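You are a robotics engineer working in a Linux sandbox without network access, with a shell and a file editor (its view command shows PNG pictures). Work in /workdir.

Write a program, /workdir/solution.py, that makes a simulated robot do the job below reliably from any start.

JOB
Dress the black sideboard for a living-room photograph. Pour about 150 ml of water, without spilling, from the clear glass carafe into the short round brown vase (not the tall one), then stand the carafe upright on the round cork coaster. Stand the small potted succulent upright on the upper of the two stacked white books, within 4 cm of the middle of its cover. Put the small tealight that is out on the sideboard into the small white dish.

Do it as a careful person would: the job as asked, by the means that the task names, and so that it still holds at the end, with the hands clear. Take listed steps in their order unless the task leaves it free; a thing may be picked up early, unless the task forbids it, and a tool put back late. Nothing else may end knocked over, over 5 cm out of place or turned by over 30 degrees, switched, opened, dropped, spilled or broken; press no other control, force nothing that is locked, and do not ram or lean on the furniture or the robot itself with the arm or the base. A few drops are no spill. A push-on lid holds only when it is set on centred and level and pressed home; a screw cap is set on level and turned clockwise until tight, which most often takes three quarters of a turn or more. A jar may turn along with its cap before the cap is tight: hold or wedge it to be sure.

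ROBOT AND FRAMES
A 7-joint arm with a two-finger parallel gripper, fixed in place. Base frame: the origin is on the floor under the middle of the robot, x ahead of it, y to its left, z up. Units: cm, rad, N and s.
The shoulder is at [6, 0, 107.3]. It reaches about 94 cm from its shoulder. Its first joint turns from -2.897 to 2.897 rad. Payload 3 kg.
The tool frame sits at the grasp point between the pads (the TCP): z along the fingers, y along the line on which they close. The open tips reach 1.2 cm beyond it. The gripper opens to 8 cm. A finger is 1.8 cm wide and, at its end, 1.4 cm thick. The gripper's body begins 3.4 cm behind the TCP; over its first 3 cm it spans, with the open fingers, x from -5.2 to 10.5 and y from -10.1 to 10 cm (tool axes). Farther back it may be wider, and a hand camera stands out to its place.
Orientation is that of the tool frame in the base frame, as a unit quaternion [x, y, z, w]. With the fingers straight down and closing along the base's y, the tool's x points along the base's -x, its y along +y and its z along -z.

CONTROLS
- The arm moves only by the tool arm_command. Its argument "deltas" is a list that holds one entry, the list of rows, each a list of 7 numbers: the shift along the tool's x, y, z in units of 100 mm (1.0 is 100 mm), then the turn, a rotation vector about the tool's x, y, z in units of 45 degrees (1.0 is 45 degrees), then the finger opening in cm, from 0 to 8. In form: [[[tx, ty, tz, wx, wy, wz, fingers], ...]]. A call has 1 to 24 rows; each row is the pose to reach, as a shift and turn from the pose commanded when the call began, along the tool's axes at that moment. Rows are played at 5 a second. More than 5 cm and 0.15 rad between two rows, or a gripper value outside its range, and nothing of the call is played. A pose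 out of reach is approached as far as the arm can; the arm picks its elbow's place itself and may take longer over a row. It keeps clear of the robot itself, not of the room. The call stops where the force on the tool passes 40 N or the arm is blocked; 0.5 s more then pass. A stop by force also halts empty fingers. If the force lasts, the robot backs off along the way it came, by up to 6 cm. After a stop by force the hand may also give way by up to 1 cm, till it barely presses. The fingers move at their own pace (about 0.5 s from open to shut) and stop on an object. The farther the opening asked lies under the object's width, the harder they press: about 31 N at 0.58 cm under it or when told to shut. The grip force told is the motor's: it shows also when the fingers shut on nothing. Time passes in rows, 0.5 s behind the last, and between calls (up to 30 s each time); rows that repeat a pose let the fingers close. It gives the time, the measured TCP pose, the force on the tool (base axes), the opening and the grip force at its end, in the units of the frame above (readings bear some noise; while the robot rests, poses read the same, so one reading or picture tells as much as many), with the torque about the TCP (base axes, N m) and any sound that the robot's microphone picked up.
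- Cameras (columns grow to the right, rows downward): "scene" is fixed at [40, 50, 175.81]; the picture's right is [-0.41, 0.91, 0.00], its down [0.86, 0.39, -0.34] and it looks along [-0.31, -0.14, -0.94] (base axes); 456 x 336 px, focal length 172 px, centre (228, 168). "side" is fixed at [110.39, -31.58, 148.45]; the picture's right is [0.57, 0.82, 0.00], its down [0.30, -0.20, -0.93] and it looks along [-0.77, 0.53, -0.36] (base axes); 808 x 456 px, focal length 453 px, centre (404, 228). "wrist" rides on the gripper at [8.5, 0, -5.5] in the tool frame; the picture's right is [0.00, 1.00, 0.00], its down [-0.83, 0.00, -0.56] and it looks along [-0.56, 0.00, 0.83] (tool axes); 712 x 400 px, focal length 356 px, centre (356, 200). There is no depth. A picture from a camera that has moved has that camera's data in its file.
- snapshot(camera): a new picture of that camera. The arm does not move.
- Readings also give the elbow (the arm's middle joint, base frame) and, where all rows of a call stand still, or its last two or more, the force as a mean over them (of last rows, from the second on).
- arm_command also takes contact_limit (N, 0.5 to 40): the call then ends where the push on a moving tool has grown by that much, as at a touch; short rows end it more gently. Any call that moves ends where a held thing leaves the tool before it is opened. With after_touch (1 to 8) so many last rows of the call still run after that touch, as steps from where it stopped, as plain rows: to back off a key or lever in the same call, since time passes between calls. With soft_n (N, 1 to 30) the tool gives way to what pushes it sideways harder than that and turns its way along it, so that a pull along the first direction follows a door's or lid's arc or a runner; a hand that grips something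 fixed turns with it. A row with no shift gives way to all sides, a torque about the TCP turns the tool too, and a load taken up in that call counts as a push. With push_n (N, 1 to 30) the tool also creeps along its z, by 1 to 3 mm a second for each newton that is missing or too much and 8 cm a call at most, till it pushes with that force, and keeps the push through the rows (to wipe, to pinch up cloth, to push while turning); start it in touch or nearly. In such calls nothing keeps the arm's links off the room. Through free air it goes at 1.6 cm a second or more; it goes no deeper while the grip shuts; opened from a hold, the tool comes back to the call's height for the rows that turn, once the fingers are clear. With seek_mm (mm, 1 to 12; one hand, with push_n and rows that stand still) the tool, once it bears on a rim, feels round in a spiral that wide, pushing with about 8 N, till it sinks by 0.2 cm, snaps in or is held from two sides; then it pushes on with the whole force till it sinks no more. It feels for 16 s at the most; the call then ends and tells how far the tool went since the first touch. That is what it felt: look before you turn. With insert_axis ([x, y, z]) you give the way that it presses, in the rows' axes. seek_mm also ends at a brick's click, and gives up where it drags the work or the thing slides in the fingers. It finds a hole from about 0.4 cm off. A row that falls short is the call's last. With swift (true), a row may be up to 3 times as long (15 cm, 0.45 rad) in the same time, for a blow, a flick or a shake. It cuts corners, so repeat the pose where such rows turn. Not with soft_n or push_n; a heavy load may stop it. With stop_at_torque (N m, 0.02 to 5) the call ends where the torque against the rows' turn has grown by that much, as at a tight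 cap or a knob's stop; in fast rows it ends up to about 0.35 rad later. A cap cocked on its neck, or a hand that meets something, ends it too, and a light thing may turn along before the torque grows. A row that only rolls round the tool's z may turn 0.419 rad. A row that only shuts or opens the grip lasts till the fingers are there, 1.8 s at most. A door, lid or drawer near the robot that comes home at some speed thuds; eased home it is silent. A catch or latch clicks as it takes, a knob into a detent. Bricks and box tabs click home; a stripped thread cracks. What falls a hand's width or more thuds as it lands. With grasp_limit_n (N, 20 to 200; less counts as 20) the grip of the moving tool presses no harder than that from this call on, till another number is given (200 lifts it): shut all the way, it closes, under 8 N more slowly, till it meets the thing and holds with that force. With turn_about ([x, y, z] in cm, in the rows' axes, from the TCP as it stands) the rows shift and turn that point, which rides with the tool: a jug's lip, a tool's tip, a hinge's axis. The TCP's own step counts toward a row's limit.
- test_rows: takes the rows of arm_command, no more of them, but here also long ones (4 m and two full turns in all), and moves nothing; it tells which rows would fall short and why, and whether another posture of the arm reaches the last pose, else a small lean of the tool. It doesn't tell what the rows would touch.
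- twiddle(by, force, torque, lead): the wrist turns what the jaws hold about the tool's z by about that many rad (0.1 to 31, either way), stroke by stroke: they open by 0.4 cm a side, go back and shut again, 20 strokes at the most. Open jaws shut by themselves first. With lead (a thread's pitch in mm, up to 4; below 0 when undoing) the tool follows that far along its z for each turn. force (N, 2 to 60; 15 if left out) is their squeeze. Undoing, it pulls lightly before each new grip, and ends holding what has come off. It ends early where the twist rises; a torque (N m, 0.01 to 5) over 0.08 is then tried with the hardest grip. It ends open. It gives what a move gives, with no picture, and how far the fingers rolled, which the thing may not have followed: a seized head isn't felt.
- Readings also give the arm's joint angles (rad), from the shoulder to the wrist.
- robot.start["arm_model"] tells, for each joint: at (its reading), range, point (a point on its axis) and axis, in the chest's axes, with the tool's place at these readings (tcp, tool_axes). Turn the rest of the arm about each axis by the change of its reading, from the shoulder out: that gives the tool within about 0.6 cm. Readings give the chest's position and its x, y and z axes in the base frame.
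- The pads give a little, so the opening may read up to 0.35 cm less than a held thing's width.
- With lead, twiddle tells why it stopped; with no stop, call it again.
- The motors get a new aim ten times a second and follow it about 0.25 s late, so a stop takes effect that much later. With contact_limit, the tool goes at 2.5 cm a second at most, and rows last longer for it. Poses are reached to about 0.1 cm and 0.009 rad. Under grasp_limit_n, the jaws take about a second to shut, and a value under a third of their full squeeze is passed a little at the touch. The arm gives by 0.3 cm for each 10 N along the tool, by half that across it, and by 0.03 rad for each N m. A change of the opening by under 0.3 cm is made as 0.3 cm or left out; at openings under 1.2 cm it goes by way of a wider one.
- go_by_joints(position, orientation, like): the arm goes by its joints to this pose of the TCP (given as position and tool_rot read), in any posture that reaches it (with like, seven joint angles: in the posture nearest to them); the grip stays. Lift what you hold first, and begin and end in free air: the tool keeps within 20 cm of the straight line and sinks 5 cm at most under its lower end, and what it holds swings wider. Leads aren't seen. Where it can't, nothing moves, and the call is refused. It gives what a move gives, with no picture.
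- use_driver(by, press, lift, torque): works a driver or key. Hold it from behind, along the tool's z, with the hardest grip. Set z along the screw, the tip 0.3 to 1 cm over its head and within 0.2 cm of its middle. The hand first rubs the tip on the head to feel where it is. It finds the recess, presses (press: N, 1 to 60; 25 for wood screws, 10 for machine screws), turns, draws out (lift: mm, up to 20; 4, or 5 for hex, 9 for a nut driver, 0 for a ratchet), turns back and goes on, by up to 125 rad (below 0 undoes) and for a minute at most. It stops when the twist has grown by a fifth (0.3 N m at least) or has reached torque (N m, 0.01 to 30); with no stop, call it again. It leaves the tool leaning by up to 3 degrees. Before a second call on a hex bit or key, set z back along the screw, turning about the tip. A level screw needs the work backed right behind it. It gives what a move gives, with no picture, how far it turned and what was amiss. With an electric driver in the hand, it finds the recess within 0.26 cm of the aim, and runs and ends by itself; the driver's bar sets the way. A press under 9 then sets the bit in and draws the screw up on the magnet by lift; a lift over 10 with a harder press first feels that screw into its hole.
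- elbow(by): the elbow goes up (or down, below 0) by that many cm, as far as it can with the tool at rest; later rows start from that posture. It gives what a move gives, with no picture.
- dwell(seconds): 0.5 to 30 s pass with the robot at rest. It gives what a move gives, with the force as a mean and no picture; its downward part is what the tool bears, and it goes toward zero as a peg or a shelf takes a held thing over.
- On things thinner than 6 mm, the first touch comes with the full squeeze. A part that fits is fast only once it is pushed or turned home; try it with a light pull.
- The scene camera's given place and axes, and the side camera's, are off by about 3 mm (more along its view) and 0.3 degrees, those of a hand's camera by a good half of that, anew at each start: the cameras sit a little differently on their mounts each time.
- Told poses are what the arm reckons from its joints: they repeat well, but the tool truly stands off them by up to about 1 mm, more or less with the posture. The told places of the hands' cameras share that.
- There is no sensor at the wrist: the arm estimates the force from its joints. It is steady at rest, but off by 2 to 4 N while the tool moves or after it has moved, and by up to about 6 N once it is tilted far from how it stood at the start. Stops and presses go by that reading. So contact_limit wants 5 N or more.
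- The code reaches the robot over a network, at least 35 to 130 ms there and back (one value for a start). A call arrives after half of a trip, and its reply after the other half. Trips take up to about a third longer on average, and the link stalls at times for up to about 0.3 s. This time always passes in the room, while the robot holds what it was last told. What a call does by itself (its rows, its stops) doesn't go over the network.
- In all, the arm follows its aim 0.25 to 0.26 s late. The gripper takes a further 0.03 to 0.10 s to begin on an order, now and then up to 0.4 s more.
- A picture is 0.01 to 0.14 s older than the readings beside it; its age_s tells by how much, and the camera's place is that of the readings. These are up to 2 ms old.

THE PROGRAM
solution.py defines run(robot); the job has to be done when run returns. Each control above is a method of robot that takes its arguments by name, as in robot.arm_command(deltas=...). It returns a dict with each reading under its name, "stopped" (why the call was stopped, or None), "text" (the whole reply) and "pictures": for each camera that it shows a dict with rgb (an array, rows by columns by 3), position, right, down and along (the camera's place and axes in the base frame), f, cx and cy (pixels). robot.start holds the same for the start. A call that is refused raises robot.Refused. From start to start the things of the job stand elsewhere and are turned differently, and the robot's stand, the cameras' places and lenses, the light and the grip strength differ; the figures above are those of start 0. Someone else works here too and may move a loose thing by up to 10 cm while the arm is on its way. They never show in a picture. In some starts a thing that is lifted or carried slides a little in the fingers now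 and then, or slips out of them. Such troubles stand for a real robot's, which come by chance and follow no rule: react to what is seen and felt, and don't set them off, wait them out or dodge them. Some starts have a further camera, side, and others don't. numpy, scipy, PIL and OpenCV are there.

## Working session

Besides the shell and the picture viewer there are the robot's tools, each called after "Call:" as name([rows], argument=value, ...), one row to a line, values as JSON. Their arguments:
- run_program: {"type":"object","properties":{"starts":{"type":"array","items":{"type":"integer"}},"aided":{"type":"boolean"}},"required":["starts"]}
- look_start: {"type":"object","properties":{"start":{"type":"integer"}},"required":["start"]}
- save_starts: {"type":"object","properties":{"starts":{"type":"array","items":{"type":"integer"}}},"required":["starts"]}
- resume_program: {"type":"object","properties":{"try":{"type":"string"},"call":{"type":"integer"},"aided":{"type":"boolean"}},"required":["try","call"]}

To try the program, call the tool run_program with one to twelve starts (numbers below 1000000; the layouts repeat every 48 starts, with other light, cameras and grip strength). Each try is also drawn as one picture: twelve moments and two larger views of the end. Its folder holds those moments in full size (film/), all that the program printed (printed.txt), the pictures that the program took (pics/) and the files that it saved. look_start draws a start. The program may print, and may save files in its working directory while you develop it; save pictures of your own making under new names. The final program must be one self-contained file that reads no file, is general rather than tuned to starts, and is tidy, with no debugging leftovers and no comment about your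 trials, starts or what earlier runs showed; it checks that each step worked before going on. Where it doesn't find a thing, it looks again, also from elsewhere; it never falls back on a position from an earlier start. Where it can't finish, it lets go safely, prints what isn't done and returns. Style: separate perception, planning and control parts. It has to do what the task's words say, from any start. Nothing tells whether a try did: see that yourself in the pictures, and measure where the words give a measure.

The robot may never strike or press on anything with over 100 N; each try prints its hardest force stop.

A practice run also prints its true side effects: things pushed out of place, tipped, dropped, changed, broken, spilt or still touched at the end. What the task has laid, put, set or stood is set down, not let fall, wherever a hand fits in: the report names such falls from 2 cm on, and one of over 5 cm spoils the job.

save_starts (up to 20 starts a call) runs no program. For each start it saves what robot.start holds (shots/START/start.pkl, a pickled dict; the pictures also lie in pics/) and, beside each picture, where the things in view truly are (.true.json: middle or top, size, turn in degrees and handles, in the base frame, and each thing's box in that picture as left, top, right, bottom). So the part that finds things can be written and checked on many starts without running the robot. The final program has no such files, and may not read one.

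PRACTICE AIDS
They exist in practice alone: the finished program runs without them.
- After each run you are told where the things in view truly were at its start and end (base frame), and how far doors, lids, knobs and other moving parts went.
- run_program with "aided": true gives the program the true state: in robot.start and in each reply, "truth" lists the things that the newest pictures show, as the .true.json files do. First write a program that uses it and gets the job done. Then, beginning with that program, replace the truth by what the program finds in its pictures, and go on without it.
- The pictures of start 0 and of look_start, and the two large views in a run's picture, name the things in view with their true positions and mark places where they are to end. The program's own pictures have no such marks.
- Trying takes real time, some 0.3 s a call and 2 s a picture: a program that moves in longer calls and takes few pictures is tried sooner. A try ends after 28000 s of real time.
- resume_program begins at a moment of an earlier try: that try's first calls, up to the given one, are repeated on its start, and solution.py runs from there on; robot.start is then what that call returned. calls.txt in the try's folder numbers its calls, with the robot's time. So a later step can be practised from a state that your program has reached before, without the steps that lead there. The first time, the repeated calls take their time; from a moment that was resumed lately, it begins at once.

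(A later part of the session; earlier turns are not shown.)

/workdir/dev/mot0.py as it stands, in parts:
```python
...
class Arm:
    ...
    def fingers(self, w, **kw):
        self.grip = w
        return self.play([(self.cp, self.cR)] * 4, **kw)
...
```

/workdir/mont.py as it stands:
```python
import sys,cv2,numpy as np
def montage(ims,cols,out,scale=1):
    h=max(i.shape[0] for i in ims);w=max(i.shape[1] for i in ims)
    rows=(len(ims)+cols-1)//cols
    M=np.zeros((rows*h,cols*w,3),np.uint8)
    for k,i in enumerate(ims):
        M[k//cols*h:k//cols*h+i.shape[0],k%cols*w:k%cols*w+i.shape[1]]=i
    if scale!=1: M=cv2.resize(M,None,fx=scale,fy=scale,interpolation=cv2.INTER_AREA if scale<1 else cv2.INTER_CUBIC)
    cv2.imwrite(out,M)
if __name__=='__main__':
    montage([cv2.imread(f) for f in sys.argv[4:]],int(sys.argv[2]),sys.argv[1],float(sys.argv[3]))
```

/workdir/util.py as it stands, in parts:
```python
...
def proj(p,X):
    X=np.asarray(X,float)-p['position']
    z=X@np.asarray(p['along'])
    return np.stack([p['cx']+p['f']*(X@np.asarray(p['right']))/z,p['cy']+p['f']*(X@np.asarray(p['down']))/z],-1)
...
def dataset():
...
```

View /workdir/v/a.jpg

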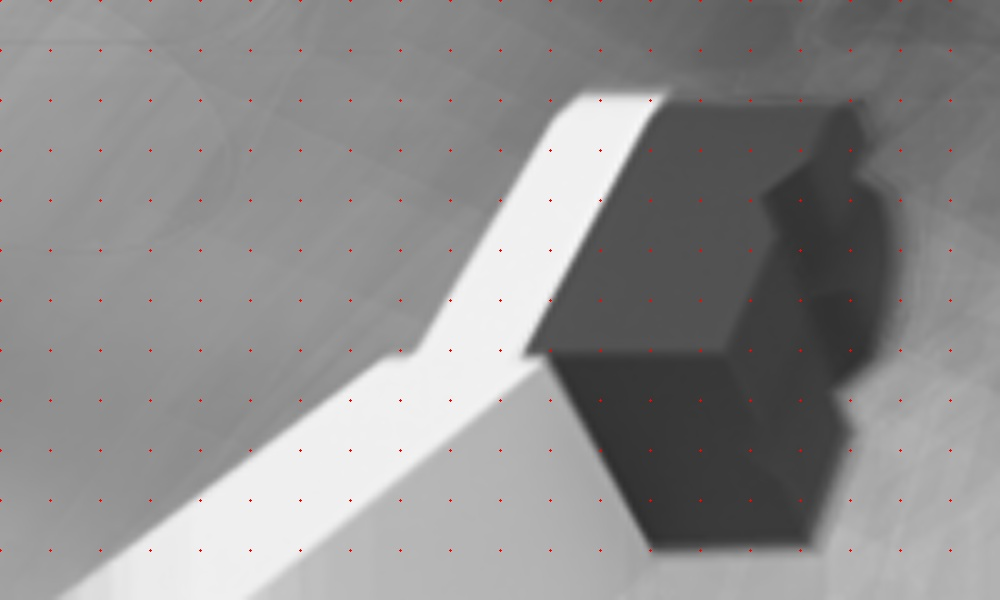

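```bash
cd /workdir; mkdir -p src; cat > src/a_head.py <<'E'
"""Dress the sideboard: water the round vase, then place the carafe, the succulent and the tealight.

The file has four parts: geometry and known shapes, perception (pictures to places),
planning (places to collision-free paths) and control (paths to robot calls, with checks).
Units are cm, rad, N and s, in the robot's base frame unless said otherwise.
"""
from dataclasses import dataclass, replace
from functools import cached_property

import cv2
import numpy as np
from scipy.ndimage import map_coordinates
from scipy.optimize import minimize
from scipy.spatial.transform import Rotation

# ======================================================================================
# Geometry and known shapes
# ======================================================================================

UP = np.array([0.0, 0.0, 1.0])
TOP = 98.2                              # height of the sideboard's top
BOARD_HALF = np.array([76.5, 20.8])     # half its length and depth
OPEN = 8.0                              # widest finger opening
CAMERA_AT = np.array([8.57, 0.0, -5.4])  # wrist camera, in the tool frame
CAMERA_TILT = np.radians(34.2)


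def unit(v):
    v = np.asarray(v, float)
    return v / np.linalg.norm(v, axis=-1, keepdims=True)


def heading(angle):
    return np.stack([np.cos(angle), np.sin(angle), np.zeros(np.shape(angle))], -1)


def bearing(v):
    return np.arctan2(v[1], v[0])


def wrap(angle, period=2 * np.pi):
    return (angle + period / 2) % period - period / 2


def turn(rotvec):
    return Rotation.from_rotvec(rotvec).as_matrix()


def rotvec_of(matrix):
    return Rotation.from_matrix(matrix).as_rotvec()


def tool_frame(yaw, pitch, roll=0.0):
    """Fingers along `yaw` and pitched down by `pitch`; at roll 0 the camera is on top."""
    z = heading(yaw) * np.cos(pitch) - UP * np.sin(pitch)
    x = heading(yaw) * np.sin(pitch) + UP * np.cos(pitch)
    return np.column_stack([x, np.cross(z, x), z]) @ turn(UP * roll)


def ring(radius, z, n=48):
    return radius * heading(np.linspace(0, 2 * np.pi, n, endpoint=False)) + z * UP


def rectangle(half_x, half_y, z, per_side=1):
    corners = np.array([[half_x, half_y, z], [-half_x, half_y, z], [-half_x, -half_y, z], [half_x, -half_y, z]])
    return np.vstack([np.linspace(a, b, per_side, endpoint=False) for a, b in zip(corners, np.roll(corners, -1, 0))])


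def grid(half_x, half_y, step):
    nx, ny = int(half_x / step + 1e-6), int(half_y / step + 1e-6)
    x, y = np.meshgrid(np.arange(-nx, nx + 1) * step, np.arange(-ny, ny + 1) * step)
    return np.column_stack([x.ravel(), y.ravel(), np.zeros(x.size)])


@dataclass(frozen=True, eq=False)
class Shape:
    """A kind of thing, with its origin in the middle of its foot."""
    loops: list          # level cross-sections, from the foot up
    colour: str          # key of COLOURS
    inside: np.ndarray   # points that show that colour
    outside: np.ndarray  # points close by that should not
    profile: np.ndarray = None  # (height, radius) pairs of a round thing
    bulk: tuple = None          # half length, half depth and height of a square thing
    rim: bool = True            # whether the top loop shows as an edge

    @property
    def height(self):
        return self.profile[-1, 0] if self.bulk is None else self.bulk[2]

    @property
    def radius(self):
        return self.profile[:, 1].max() if self.bulk is None else self.bulk[1]


def round_shape(profile, colour, inside, outside, rim=True):
    def spots(rings):
        return np.vstack([ring(r, z, 12) for z, r in rings])
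    return Shape([ring(r, z) for z, r in profile], colour, spots(inside), spots(outside),
                 profile=np.array(profile, float), rim=rim)


def square_shape(half_x, half_y, z0, z1, colour, bulk, rim):
    inside = np.vstack([rectangle(half_x - d, half_y - d, z1, 6) for d in (1.2, 3.0)])
    return Shape([rectangle(half_x, half_y, z) for z in (z0, z1)], colour, inside,
                 rectangle(half_x + 2.5, half_y + 2.5, z1, 6), bulk=bulk, rim=rim)


SHAPES = {
    "radio": square_shape(12.8, 4.0, 0.5, 15.5, "cream", (13.2, 6.0, 19.2), rim=False),
    "books": square_shape(11.0, 8.6, 3.0, 6.0, "white", (12.7, 9.6, 6.0), rim=True),
    "succulent": round_shape([(0, 3.2), (0.6, 3.55), (3, 4.0), (5.3, 4.2), (6.5, 4.1), (8.2, 3.7), (10.5, 1.5)],
                             "leaf", [(8.0, 2.6), (9.0, 1.3)], [(8.0, 5.5)], rim=False),
    "vase": round_shape([(0, 6.0), (1, 7.4), (2.5, 7.9), (8.5, 7.9), (10, 7.4), (14.8, 3.75), (17.1, 3.85)],
                        "brown", [(4, 6.5), (8, 6.5), (7, 3), (13, 3.5)], [(6, 11)]),
    "tall vase": round_shape([(0, 4.3), (2.5, 6.0), (13, 6.0), (15, 5.5), (21.3, 2.7), (24, 2.85)],
                             "dark brown", [(3, 4.5), (8, 4.5), (13, 4.5), (20, 2)], [(6, 9)]),
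    "carafe": round_shape([(0.3, 5.4), (8.5, 5.5), (20, 3.35), (25.2, 4.1)],
                          "glass", [(2, 4.2), (5, 4.5), (10, 4), (16, 2.8)], [(1, 8)]),
    "dish": round_shape([(0, 3.2), (2.4, 5.5)], "white", [(2.3, 4.6), (2, 2.5)], [(2.0, 7.2)]),
    "coaster": round_shape([(0, 5.0), (0.6, 5.0)], "cork", [(0.6, 4.1), (0.6, 2)], [(0.6, 6.3)]),
    "tealight": round_shape([(1.3, 1.9), (1.6, 1.9)], "white", [(1.5, 1.1)], [(1.5, 3.2)]),
}


@dataclass(frozen=True, eq=False)
class Thing:
    name: str
    foot: np.ndarray
    yaw: float = 0.0
    quality: float = 0.0

    @property
    def shape(self):
        return SHAPES[self.name]

    def place(self, points):
        return points @ turn(UP * self.yaw).T + self.foot

    @property
    def loops(self):
        return [self.place(loop) for loop in self.shape.loops]

    def distance(self, points):
        """Signed distance from points to the thing's surface."""
        local = points - self.foot
        if self.shape.bulk is not None:
            return box_distance(local @ turn(UP * self.yaw), *self.shape.bulk)
        r, z = np.hypot(local[..., 0], local[..., 1]), local[..., 2]
        profile = self.shape.profile
        outline = np.vstack([profile, [profile[-1, 0], 0]])
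        nearest = np.full(r.shape, np.inf)
        for (z0, r0), (dz, dr) in zip(outline, np.diff(outline, axis=0)):
            s = np.clip(((z - z0) * dz + (r - r0) * dr) / (dz * dz + dr * dr), 0, 1)
            nearest = np.minimum(nearest, (z - z0 - s * dz) ** 2 + (r - r0 - s * dr) ** 2)
        within = r < np.interp(z, profile[:, 0], profile[:, 1], right=0)
        return np.sqrt(nearest) * np.where(within, -1, 1)


def box_distance(local, half_x, half_y, top):
    """Signed distance to a box that reaches down without end."""
    excess = np.stack([np.abs(local[..., 0]) - half_x, np.abs(local[..., 1]) - half_y, local[..., 2] - top], -1)
    return np.linalg.norm(np.maximum(excess, 0), axis=-1) + np.minimum(excess.max(-1), 0)


@dataclass(frozen=True, eq=False)
class Board:
    """The sideboard's top: local x runs along it, local y towards the wall behind it."""
    middle: np.ndarray
    yaw: float

    def place(self, points):
        return points @ turn(UP * self.yaw).T + self.middle

    def local(self, points):
        return (points - self.middle) @ turn(UP * self.yaw)
E
cat > src/b_perc.py <<'E'


# ======================================================================================
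# Perception
# ======================================================================================

# Ranges of log brightness, log red/green and log green/blue, relative to the sideboard's top.
COLOURS = {
    "white": [(1.05, 2.6), (-0.15, -0.01), (-0.02, 0.17)],
    "cream": [(0.95, 2.2), (-0.09, 0.02), (0.21, 0.40)],
    "leaf": [(-0.5, 1.3), (-0.60, -0.24), (0.12, 0.40)],
    "cork": [(0.55, 1.5), (0.11, 0.30), (0.34, 0.70)],
    "brown": [(-0.1, 0.8), (0.01, 0.16), (0.20, 0.60)],
    "dark brown": [(-0.9, 0.4), (0.01, 0.30), (0.06, 0.20)],
    "glass": [(0.45, 0.95), (-0.10, 0.00), (0.04, 0.15)],
}
COLOUR_SOFTNESS = (0.15, 0.03, 0.035)
# The left finger in the wrist picture, fully open: its outline and the border of its dark pad.
FINGER_OUTLINE = np.array([(30, 400), (112, 340), (148, 289), (222, 291), (230, 335), (214, 400)], float)
PAD_BORDERS = (((171.0, 302.0), (146.0, 348.0)), ((151.0, 353.0), (169.5, 388.0)))
PAD_DEPTH = 8.5


class View:
    """One picture with its camera."""

    def __init__(self, picture, shift=np.zeros(3), opening=None):
        self.rgb = np.asarray(picture["rgb"])
        self.axes = np.array([picture["right"], picture["down"], picture["along"]], float)
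        self.eye = np.asarray(picture["position"], float) + shift @ self.axes
        self.f = picture["f"]
        self.centre = np.array([picture["cx"], picture["cy"]], float) - 0.5
        self.on_wrist = opening is not None
        self.free = np.ones(self.rgb.shape[:2], np.uint8)
        self.reference = np.log(np.array([50.5, 45.8, 48.8], np.float32))
        if self.on_wrist:
            left = FINGER_OUTLINE + [(OPEN - opening) / 2 * self.f / PAD_DEPTH, 0]
            for outline in (left, left * [-1, 1] + [2 * self.centre[0], 0]):
                cv2.fillPoly(self.free, [np.int32(outline - shift[:2] * self.f / PAD_DEPTH)], 0)

    def project(self, points):
        local = (points - self.eye) @ self.axes.T
        depth = local[..., 2]
        pixels = self.centre + self.f * local[..., :2] / np.maximum(depth, 0.5)[..., None]
        return pixels, depth

    def cover(self, points):
        """Leave out the part of the picture that a convex body hides."""
        pixels, depth = self.project(points)
        if (depth > 0.5).sum() > 2:
            cv2.fillConvexPoly(self.free, cv2.convexHull(np.int32(pixels[depth > 0.5])), 0)

    def cover_balls(self, centres, radii):
        for pixel, depth, radius in zip(*self.project(centres), radii):
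            if depth > radius:
                stretch = np.hypot(1, np.linalg.norm(pixel - self.centre) / self.f)
                cv2.circle(self.free, np.int32(pixel).tolist(), int(stretch * self.f * radius / depth), 0, -1)

    def lookup(self, points, hidden_from=None):
        """Row, column and visibility of points; `hidden_from` is a depth map of what stands in the way."""
        pixels, depth = self.project(points)
        height, width = self.free.shape
        col, row = np.moveaxis(np.rint(pixels).astype(int), -1, 0)
        seen = (depth > 1) & (col > 1) & (col < width - 2) & (row > 1) & (row < height - 2)
        col, row = col.clip(0, width - 1), row.clip(0, height - 1)
        seen &= self.free[row, col] > 0
        if hidden_from is not None:
            seen &= depth < hidden_from[row, col]
        return row, col, seen

    def depth_map(self, things):
        depths = np.full(self.free.shape, np.inf, np.float32)
        slabs = []
        for thing in things:
            loops = thing.loops
            for lower, upper in zip(loops, loops[1:]):
                pixels, depth = self.project(np.vstack([lower, upper]))
                if depth.min() > 1:
                    slabs.append((np.percentile(depth, 25), cv2.convexHull(np.int32(pixels))))
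        for depth, hull in sorted(slabs, key=lambda slab: -slab[0]):
            cv2.fillConvexPoly(depths, hull, float(depth))
        return cv2.erode(depths, np.ones((3, 3), np.uint8))

    @cached_property
    def log(self):
        return np.log(cv2.GaussianBlur(self.rgb.astype(np.float32), (0, 0), 0.8) + 6)

    def balance(self, board):
        """Take the sideboard's top as the reference for brightness and colour cast."""
        row, col, seen = self.lookup(board.place(grid(*(BOARD_HALF - 1.5), 0.7)))
        samples = self.log[row[seen], col[seen]]
        if len(samples) > 100:
            level = samples.mean(1)
            bare = level < np.percentile(level, 15) + 0.45
            if np.median(level[bare]) < np.log(100):
                self.reference = np.median(samples[bare], 0)

    def membership(self, colour):
        red, green, blue = cv2.split(self.log - self.reference)
        result = np.ones(red.shape, np.float32)
        features = ((red + green + blue) / 3, red - green, green - blue)
        for value, (low, high), soft in zip(features, COLOURS[colour], COLOUR_SOFTNESS):
            result *= np.clip(1 + np.minimum(value - low, high - value) / soft, 0, 1)
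        return result

    @cached_property
    def gradient_products(self):
        image = cv2.GaussianBlur(np.sqrt(self.rgb.astype(np.float32) + 6), (0, 0), 0.9)
        gx, gy = (cv2.Sobel(image, -1, *order, scale=1 / 8) for order in ((1, 0), (0, 1)))
        return [product.mean(2) for product in (gx * gx, gx * gy, gy * gy)]

    def edge_strength(self, pixels, normals, half_at=0.15):
        """From 0 to 1: how clearly edges run through the pixels, across the given normals."""
        at = [pixels[..., 1], pixels[..., 0]]
        xx, xy, yy = (map_coordinates(product, at, order=1, mode="nearest") for product in self.gradient_products)
        nx, ny = normals[..., 0], normals[..., 1]
        across = np.maximum(xx * nx * nx + 2 * xy * nx * ny + yy * ny * ny, 0)
        contrast = np.maximum(np.sqrt(across) - 1.5 * np.sqrt(np.maximum(xx + yy - across, 0)), 0)
        return contrast / (contrast + half_at)

    def outline(self, loops, rim, spacing=0.7):
        """Points on the visible outline of a stack of loops, with their normals in the picture."""
        def along(polygon):
            closed = np.vstack([polygon, polygon[:1]])
            run = np.r_[0, np.cumsum(np.linalg.norm(np.diff(closed, axis=0), axis=1))]
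            at = np.linspace(0, run[-1], max(32, int(run[-1] / spacing)), endpoint=False) + 0.1
            points, ahead = (np.column_stack([np.interp(s, run, c) for c in closed.T]) for s in (at, at + 0.02))
            tangents = unit(self.project(ahead)[0] - self.project(points)[0] + 1e-9)
            return points, tangents[:, ::-1] * [1, -1]

        hulls = []
        for lower, upper in zip(loops, loops[1:]):
            corners = np.vstack([lower, upper])
            pixels = np.float32(self.project(corners)[0])
            order = cv2.convexHull(pixels, returnPoints=False)[:, 0]
            hulls.append((corners[order], pixels[order]))
        top_middle = loops[-1].mean(0)
        top_normal = unit(top_middle - loops[0].mean(0))
        parts = [along(loops[-1])] if rim else []
        for corners, own in hulls:
            points, normals = along(corners)
            beside = self.project(points)[0] + 0.3 * normals
            keep = (top_middle - points) @ top_normal > 0.01 if rim else np.ones(len(points), bool)
            for _, other in hulls:
                if other is not own:
                    keep &= [cv2.pointPolygonTest(other, pixel, False) < 0 for pixel in beside.tolist()]
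            parts.append((points[keep], normals[keep]))
        return tuple(np.vstack(part) for part in zip(*parts))


def wrist_camera_shift(picture):
    """How far the wrist camera sits off its told place (right, down, along), judged by the open fingers."""
    grey = cv2.GaussianBlur(np.asarray(picture["rgb"], np.float32).mean(2), (0, 0), 1.0)
    offsets = grid(26, 26, 0.5)[:, :2]
    found = []
    for image in (grey, grey[:, ::-1]):
        score = np.ones(len(offsets))
        for start, end in PAD_BORDERS:
            x, y = np.moveaxis(np.linspace(start, end, 20) - 0.5 + offsets[:, None], -1, 0)
            light, dark = (map_coordinates(image, [y, x + d], order=1) for d in (-1.5, 1.5))
            score *= np.maximum((light - dark).mean(1), 0)
        if score.max() < 50:
            return np.zeros(3)
        found.append(offsets[score.argmax()])
    (left_u, left_v), (right_u, right_v) = found
    spread = picture["cx"] - np.mean(PAD_BORDERS, axis=(0, 1))[0]
    return -PAD_DEPTH / 2 * np.array([(left_u - right_u) / picture["f"], (left_v + right_v) / picture["f"],
                                      (left_u + right_u) / spread])


def find_board(views):
    """Fit the dark top of the sideboard, whose back and ends stand out against wall and floor."""
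    reach = 170
    cells = grid(reach, reach, 1.0) + TOP * UP
    total, count = np.zeros(len(cells)), np.zeros(len(cells))
    for view in views:
        level = view.log.mean(2)
        row, col, seen = view.lookup(cells)
        darkness = np.clip((np.percentile(level, 85) - level[row, col] - 0.85) / 0.25, -1, 1)
        total += seen * darkness
        count += seen
    dark = (total / (count + 0.3)).reshape(2 * reach + 1, -1)
    border = rectangle(*BOARD_HALF, 0, 30)
    border = border[border[:, 1] > 1 - BOARD_HALF[1]]
    outward = np.sign(border) * (np.abs(border) > np.r_[BOARD_HALF - 0.01, 1])
    area = grid(*(BOARD_HALF - 2), 6.0)

    def darkness_at(points, shifts, yaw):
        x, y, _ = np.moveaxis((points + shifts[:, None]) @ turn(UP * yaw).T, -1, 0)
        return map_coordinates(dark, [y + reach, x + reach], order=1).mean(1)

    def best(yaws, shifts_for, band):
        results = []
        for yaw in yaws:
            shifts = shifts_for(yaw)
            score = (darkness_at(area, shifts, yaw) + darkness_at(border - band * outward, shifts, yaw)
                     - darkness_at(border + band * outward, shifts, yaw))
            results.append((score.max(), yaw, turn(UP * yaw) @ shifts[score.argmax()]))
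        return max(results, key=lambda result: result[0])

    score, yaw, middle = best(np.radians(np.arange(-180, 180, 4)), lambda _: grid(60, 27, 3.0) + [0, 60, 0], 4.0)
    for span, step, band in ((4, 1.0, 2.0), (1, 0.25, 0.8)):
        score, yaw, middle = best(yaw + np.radians(np.arange(-span, span + step, step)),
                                  lambda a: grid(1.5 * span, span, step) + middle @ turn(UP * a), band)
    return Board(middle + TOP * UP, yaw) if score > 0.7 else None


class Finder:
    """Looks for one kind of thing in some views: by colour first, then by its outline."""

    def __init__(self, name, views, others):
        self.name, self.shape, self.views = name, SHAPES[name], views
        self.others = [thing for thing in others if thing.name != name]
        self.hidden = [view.depth_map([t for t in self.others if t.shape.height > 4]) for view in views]
        self.colour = [view.membership(self.shape.colour) for view in views]

    def colour_score(self, feet, yaw):
        means = []
        for spots in (self.shape.inside, self.shape.outside):
            points = feet[:, None] + spots @ turn(UP * yaw).T
            total, count = 0.0, 0.15
            for view, colour, hidden in zip(self.views, self.colour, self.hidden):
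                row, col, seen = view.lookup(points, hidden)
                total = total + (colour[row, col] * seen).mean(1)
                count = count + seen.mean(1)
            means.append(total / count)
        return means[0] - 0.8 * means[1]

    def edge_score(self, thing, shifts, wrist_only):
        total, count = np.zeros(len(shifts)), 0.15
        for view, hidden in zip(self.views, self.hidden):
            if (view.on_wrist or not wrist_only) and view.lookup(np.vstack(thing.loops))[2].any():
                points, normals = view.outline(thing.loops, self.shape.rim)
                moved = points + shifts[:, None]
                seen = view.lookup(moved, hidden)[2]
                total += (view.edge_strength(view.project(moved)[0], normals) * seen).mean(1)
                count = count + seen.mean(1)
        return total / count

    def refine(self, thing, span, step, wrist_only=False):
        shifts = grid(span, span, step)
        turns = [0.0] if self.shape.bulk is None else np.linspace(-0.05, 0.05, 7) * span
        fits = []
        for change in turns:
            turned = replace(thing, yaw=thing.yaw + change)
            score = self.edge_score(turned, shifts, wrist_only)
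            fits.append(replace(turned, foot=thing.foot + shifts[score.argmax()], quality=score.max()))
        return max(fits, key=lambda fit: fit.quality)

    def search(self, feet, yaws=(0.0,)):
        """The best fit with its foot at or near one of `feet`, or None."""
        for other in self.others:
            if other.foot[2] + other.shape.height > feet[0, 2] + 1.5:
                clear = other.distance(feet + 2 * UP) > 0.5 * self.shape.radius
                feet = feet[clear] if clear.any() else feet
        scores = np.array([self.colour_score(feet, yaw) for yaw in yaws])
        score, best_yaw = scores.max(0), np.asarray(yaws)[scores.argmax(0)]
        floor = max(0.1, 0.5 * score.max())
        span = min(3.0, 0.55 * self.shape.radius)
        fits = []
        while len(fits) < 4 and score.max() > floor:
            peak = score.argmax()
            fit = self.refine(Thing(self.name, feet[peak], best_yaw[peak]), span, 0.25 if len(yaws) == 1 else 0.4)
            fits.append((fit.quality + 0.5 * self.colour_score(fit.foot[None], fit.yaw)[0], fit))
            score[np.linalg.norm(feet - feet[peak], axis=1) < 1.5 * span] = 0
        if not fits:
            return None
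        rough = max(fits, key=lambda pair: pair[0])[1]
        fine = self.refine(self.refine(rough, 0.7, 0.14, True), 0.15, 0.03, True)
        fit = fine if fine.quality > 0.7 * rough.quality else rough
        self.debug = fit, self.colour_score(fit.foot[None], fit.yaw)[0], sorted(round(f[0], 2) for f in fits)
        return fit if fit.quality > 0.2 and self.colour_score(fit.foot[None], fit.yaw)[0] > 0.1 else None


def find_anywhere(name, views, board, others):
    shape = SHAPES[name]
    step = 2.0 if shape.bulk else min(1.5, 0.4 * shape.radius)
    feet = board.place(grid(*(BOARD_HALF - 0.5 * shape.radius), step))
    yaws = board.yaw + np.radians(np.arange(-90, 90, 10)) if shape.bulk else (0.0,)
    return Finder(name, views, others).search(feet, yaws)


def find_near(thing, views, others, radius):
    step = 1.5 if thing.shape.bulk else min(1.0, 0.3 * thing.shape.radius)
    yaws = thing.yaw + np.radians(np.arange(-30, 31, 10)) if thing.shape.bulk else (0.0,)
    return Finder(thing.name, views, others).search(thing.foot + grid(radius, radius, step), yaws)
E
cat > tp.py <<'E'
import sys,time
from util import *
exec(open('src/a_head.py').read()+open('src/b_perc.py').read())
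np.set_printoptions(precision=1,suppress=True,linewidth=220)
N={'books':'travel guide','vase':'round vase','dish':'trinket dish'}
W={}
for i,P,T in dataset():
    if not eval(sys.argv[1]): continue
    t0=time.time()
    sh=wrist_camera_shift([p for p in P if p['cam']=='wrist'][0])
    V=[View(p,sh,8.) if p['cam']=='wrist' else View(p) for p in P if p['cam']!='side' or i<36]
    b=find_board(V)
    if b is None: print(i,'NO BOARD');continue
    for v in V: v.balance(b)
    F={};s=''
    for n in SHAPES:
        t=find_anywhere(n,V,b,list(F.values()))
        if t is None: s+=f' {n[:4]} NONE';continue
        F[n]=t;tr=T.get(N.get(n,n))
        s+=f' {n[:4]} '+(f"{np.linalg.norm(t.foot[:2]-tr['centre'][:2]):.2f}" if tr and n not in('radio','tall vase') else str(b.local(t.foot)[:2].round().astype(int)))+f'/{t.quality*100:.0f}'
    print(i,f'{np.degrees(b.yaw):.1f}',b.local(np.array([6,0,0]))[:2],s,f'{time.time()-t0:.0f}s')
    W[i]=((b.middle,b.yaw),{n:(t.foot,t.yaw) for n,t in F.items()})
if len(sys.argv)>2: pickle.dump(W,open(sys.argv[2],'wb'))
E
python3 tp.py "i>50"
```

```text
101 -45.8 [ 20.8 -56.6]  radi [59  4]/45 book 0.18/76 succ 0.43/72 vase 0.18/52 tall [-56  -6]/46 cara 0.13/71 dish 0.18/91 coas 0.22/86 teal 0.14/89 9s
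104 -45.5 [ 20.3 -56.3]  radi [54 10]/51 book 0.05/74 succ 0.19/66 vase 0.19/56 tall [-61   0]/42 cara 0.11/69 dish 0.18/90 coas 0.20/80 teal 0.08/89 7s
106 -45.5 [ 20.4 -60.5]  radi [54  9]/52 book 0.04/75 succ 0.20/72 vase 0.51/60 tall [-61  -1]/48 cara 0.10/70 dish 0.17/90 coas 0.18/84 teal 0.11/89 8s
111 -90.8 [ 11.8 -58.8]  radi [47  5]/60 book 0.06/70 succ 0.08/67 vase 0.26/65 tall [-68  -5]/56 cara 0.14/72 dish 0.13/88 coas 0.11/80 teal 0.09/90 9s
114 -45.2 [ 20.4 -61.6]  radi [64  4]/53 book 0.26/76 succ 0.18/68 vase 0.39/61 tall [-52  -5]/45 cara 0.18/74 dish 0.08/89 coas 0.15/78 teal 0.18/89 9s
115 -90.5 [ 11.4 -54.4]  radi [45  5]/57 book 0.23/71 succ 0.08/66 vase 0.75/56 tall [-70  -5]/48 cara 0.20/71 dish 0.14/89 coas 0.06/78 teal 0.17/88 8s
117 -45.0 [  9.9 -51.7]  radi [59  4]/47 book 0.20/72 succ 0.09/69 vase 0.31/62 tall [-57  -5]/50 cara 0.14/64 dish 0.10/88 coas 0.12/81 teal 0.14/88 8s
120 -45.8 [ 11.1 -61.1]  radi [66  6]/45 book 0.12/78 succ 0.20/62 vase 0.32/62 tall [-50  -5]/50 cara 0.09/66 dish 0.09/88 coas 0.03/84 teal 0.06/84 10s
128 -90.0 [ 10.6 -54.4]  radi [46  4]/55 book 0.14/72 succ 0.02/69 vase 0.62/58 tall [-70  -4]/47 cara 0.03/68 dish 0.01/88 coas 0.06/79 teal 0.20/86 9s
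131 -90.2 [ 10.9 -54.4]  radi [68  4]/47 book 0.20/66 succ 0.45/65 vase 0.13/47 tall [-47  -5]/48 cara 0.22/68 dish 0.33/88 coas 0.28/81 teal 0.22/88 9s
96 -45.0 [ 10.5 -56.6]  radi [54 -1]/52 book 0.19/72 succ 0.16/67 vase 0.42/56 tall [-61 -10]/49 cara 0.10/68 dish 0.19/88 coas 0.20/80 teal 0.08/87 7s
97 -90.8 [ 11.5 -49.5]  radi [50  5]/51 book 0.25/76 succ 0.09/70 vase 0.28/55 tall [-66  -6]/45 cara 0.17/62 dish 0.22/90 coas 0.15/81 teal 0.21/88 7s
```

```bash
cd /workdir && ls && ls src dev runs && cat src/a_head.py
```

```text
dev
mont.py
pics
runs
shots
solution.py
src
start0
summ.py
t1.py
tp.py
util.py
v
dev:
e1.py
e2.py
kin0.py
mot0.py

runs:
003_start25
004_start25
005_start25
006_start25
007_start25
007_start73
008_start25
008_start73
009_start101
009_start104
009_start106
009_start111
009_start114
009_start115
009_start117
009_start120
009_start128
009_start131
009_start96
009_start97

src:
a_head.py
b_perc.py
"""Dress the sideboard: water the round vase, then place the carafe, the succulent and the tealight.

The file has four parts: geometry and known shapes, perception (pictures to places),
planning (places to collision-free paths) and control (paths to robot calls, with checks).
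Units are cm, rad, N and s, in the robot's base frame unless said otherwise.
"""
from dataclasses import dataclass, replace
from functools import cached_property

import cv2
import numpy as np
from scipy.ndimage import map_coordinates
from scipy.optimize import minimize
from scipy.spatial.transform import Rotation

# ======================================================================================
# Geometry and known shapes
# ======================================================================================

UP = np.array([0.0, 0.0, 1.0])
TOP = 98.2                              # height of the sideboard's top
BOARD_HALF = np.array([76.5, 20.8])     # half its length and depth
OPEN = 8.0                              # widest finger opening
CAMERA_AT = np.array([8.57, 0.0, -5.4])  # wrist camera, in the tool frame
CAMERA_TILT = np.radians(34.2)


def unit(v):
    v = np.asarray(v, float)
    return v / np.linalg.norm(v, axis=-1, keepdims=True)


def heading(angle):
    return np.stack([np.cos(angle), np.sin(angle), np.zeros(np.shape(angle))], -1)


def bearing(v):
    return np.arctan2(v[1], v[0])


def wrap(angle, period=2 * np.pi):
    return (angle + period / 2) % period - period / 2


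def turn(rotvec):
    return Rotation.from_rotvec(rotvec).as_matrix()


def rotvec_of(matrix):
    return Rotation.from_matrix(matrix).as_rotvec()


def tool_frame(yaw, pitch, roll=0.0):
    """Fingers along `yaw` and pitched down by `pitch`; at roll 0 the camera is on top."""
    z = heading(yaw) * np.cos(pitch) - UP * np.sin(pitch)
    x = heading(yaw) * np.sin(pitch) + UP * np.cos(pitch)
    return np.column_stack([x, np.cross(z, x), z]) @ turn(UP * roll)


def ring(radius, z, n=48):
    return radius * heading(np.linspace(0, 2 * np.pi, n, endpoint=False)) + z * UP


def rectangle(half_x, half_y, z, per_side=1):
    corners = np.array([[half_x, half_y, z], [-half_x, half_y, z], [-half_x, -half_y, z], [half_x, -half_y, z]])
    return np.vstack([np.linspace(a, b, per_side, endpoint=False) for a, b in zip(corners, np.roll(corners, -1, 0))])


def grid(half_x, half_y, step):
    nx, ny = int(half_x / step + 1e-6), int(half_y / step + 1e-6)
    x, y = np.meshgrid(np.arange(-nx, nx + 1) * step, np.arange(-ny, ny + 1) * step)
    return np.column_stack([x.ravel(), y.ravel(), np.zeros(x.size)])


@dataclass(frozen=True, eq=False)
class Shape:
    """A kind of thing, with its origin in the middle of its foot."""
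    loops: list          # level cross-sections, from the foot up
    colour: str          # key of COLOURS
    inside: np.ndarray   # points that show that colour
    outside: np.ndarray  # points close by that should not
    profile: np.ndarray = None  # (height, radius) pairs of a round thing
    bulk: tuple = None          # half length, half depth and height of a square thing
    rim: bool = True            # whether the top loop shows as an edge

    @property
    def height(self):
        return self.profile[-1, 0] if self.bulk is None else self.bulk[2]

    @property
    def radius(self):
        return self.profile[:, 1].max() if self.bulk is None else self.bulk[1]


def round_shape(profile, colour, inside, outside, rim=True):
    def spots(rings):
        return np.vstack([ring(r, z, 12) for z, r in rings])
    return Shape([ring(r, z) for z, r in profile], colour, spots(inside), spots(outside),
                 profile=np.array(profile, float), rim=rim)


def square_shape(half_x, half_y, z0, z1, colour, bulk, rim):
    inside = np.vstack([rectangle(half_x - d, half_y - d, z1, 6) for d in (1.2, 3.0)])
    return Shape([rectangle(half_x, half_y, z) for z in (z0, z1)], colour, inside,
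                 rectangle(half_x + 2.5, half_y + 2.5, z1, 6), bulk=bulk, rim=rim)


SHAPES = {
    "radio": square_shape(12.8, 4.0, 0.5, 15.5, "cream", (13.2, 6.0, 19.2), rim=False),
    "books": square_shape(11.0, 8.6, 3.0, 6.0, "white", (12.7, 9.6, 6.0), rim=True),
    "succulent": round_shape([(0, 3.2), (0.6, 3.55), (3, 4.0), (5.3, 4.2), (6.5, 4.1), (8.2, 3.7), (10.5, 1.5)],
                             "leaf", [(8.0, 2.6), (9.0, 1.3)], [(8.0, 5.5)], rim=False),
    "vase": round_shape([(0, 6.0), (1, 7.4), (2.5, 7.9), (8.5, 7.9), (10, 7.4), (14.8, 3.75), (17.1, 3.85)],
                        "brown", [(4, 6.5), (8, 6.5), (7, 3), (13, 3.5)], [(6, 11)]),
    "tall vase": round_shape([(0, 4.3), (2.5, 6.0), (13, 6.0), (15, 5.5), (21.3, 2.7), (24, 2.85)],
                             "dark brown", [(3, 4.5), (8, 4.5), (13, 4.5), (20, 2)], [(6, 9)]),
    "carafe": round_shape([(0.3, 5.4), (8.5, 5.5), (20, 3.35), (25.2, 4.1)],
                          "glass", [(2, 4.2), (5, 4.5), (10, 4), (16, 2.8)], [(1, 8)]),
    "dish": round_shape([(0, 3.2), (2.4, 5.5)], "white", [(2.3, 4.6), (2, 2.5)], [(2.0, 7.2)]),
    "coaster": round_shape([(0, 5.0), (0.6, 5.0)], "cork", [(0.6, 4.1), (0.6, 2)], [(0.6, 6.3)]),
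    "tealight": round_shape([(1.3, 1.9), (1.6, 1.9)], "white", [(1.5, 1.1)], [(1.5, 3.2)]),
}


@dataclass(frozen=True, eq=False)
class Thing:
    name: str
    foot: np.ndarray
    yaw: float = 0.0
    quality: float = 0.0

    @property
    def shape(self):
        return SHAPES[self.name]

    def place(self, points):
        return points @ turn(UP * self.yaw).T + self.foot

    @property
    def loops(self):
        return [self.place(loop) for loop in self.shape.loops]

    def distance(self, points):
        """Signed distance from points to the thing's surface."""
        local = points - self.foot
        if self.shape.bulk is not None:
            return box_distance(local @ turn(UP * self.yaw), *self.shape.bulk)
        r, z = np.hypot(local[..., 0], local[..., 1]), local[..., 2]
        profile = self.shape.profile
        outline = np.vstack([profile, [profile[-1, 0], 0]])
        nearest = np.full(r.shape, np.inf)
        for (z0, r0), (dz, dr) in zip(outline, np.diff(outline, axis=0)):
            s = np.clip(((z - z0) * dz + (r - r0) * dr) / (dz * dz + dr * dr), 0, 1)
            nearest = np.minimum(nearest, (z - z0 - s * dz) ** 2 + (r - r0 - s * dr) ** 2)
        within = r < np.interp(z, profile[:, 0], profile[:, 1], right=0)
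        return np.sqrt(nearest) * np.where(within, -1, 1)


def box_distance(local, half_x, half_y, top):
    """Signed distance to a box that reaches down without end."""
    excess = np.stack([np.abs(local[..., 0]) - half_x, np.abs(local[..., 1]) - half_y, local[..., 2] - top], -1)
    return np.linalg.norm(np.maximum(excess, 0), axis=-1) + np.minimum(excess.max(-1), 0)


@dataclass(frozen=True, eq=False)
class Board:
    """The sideboard's top: local x runs along it, local y towards the wall behind it."""
    middle: np.ndarray
    yaw: float

    def place(self, points):
        return points @ turn(UP * self.yaw).T + self.middle

    def local(self, points):
        return (points - self.middle) @ turn(UP * self.yaw)
```

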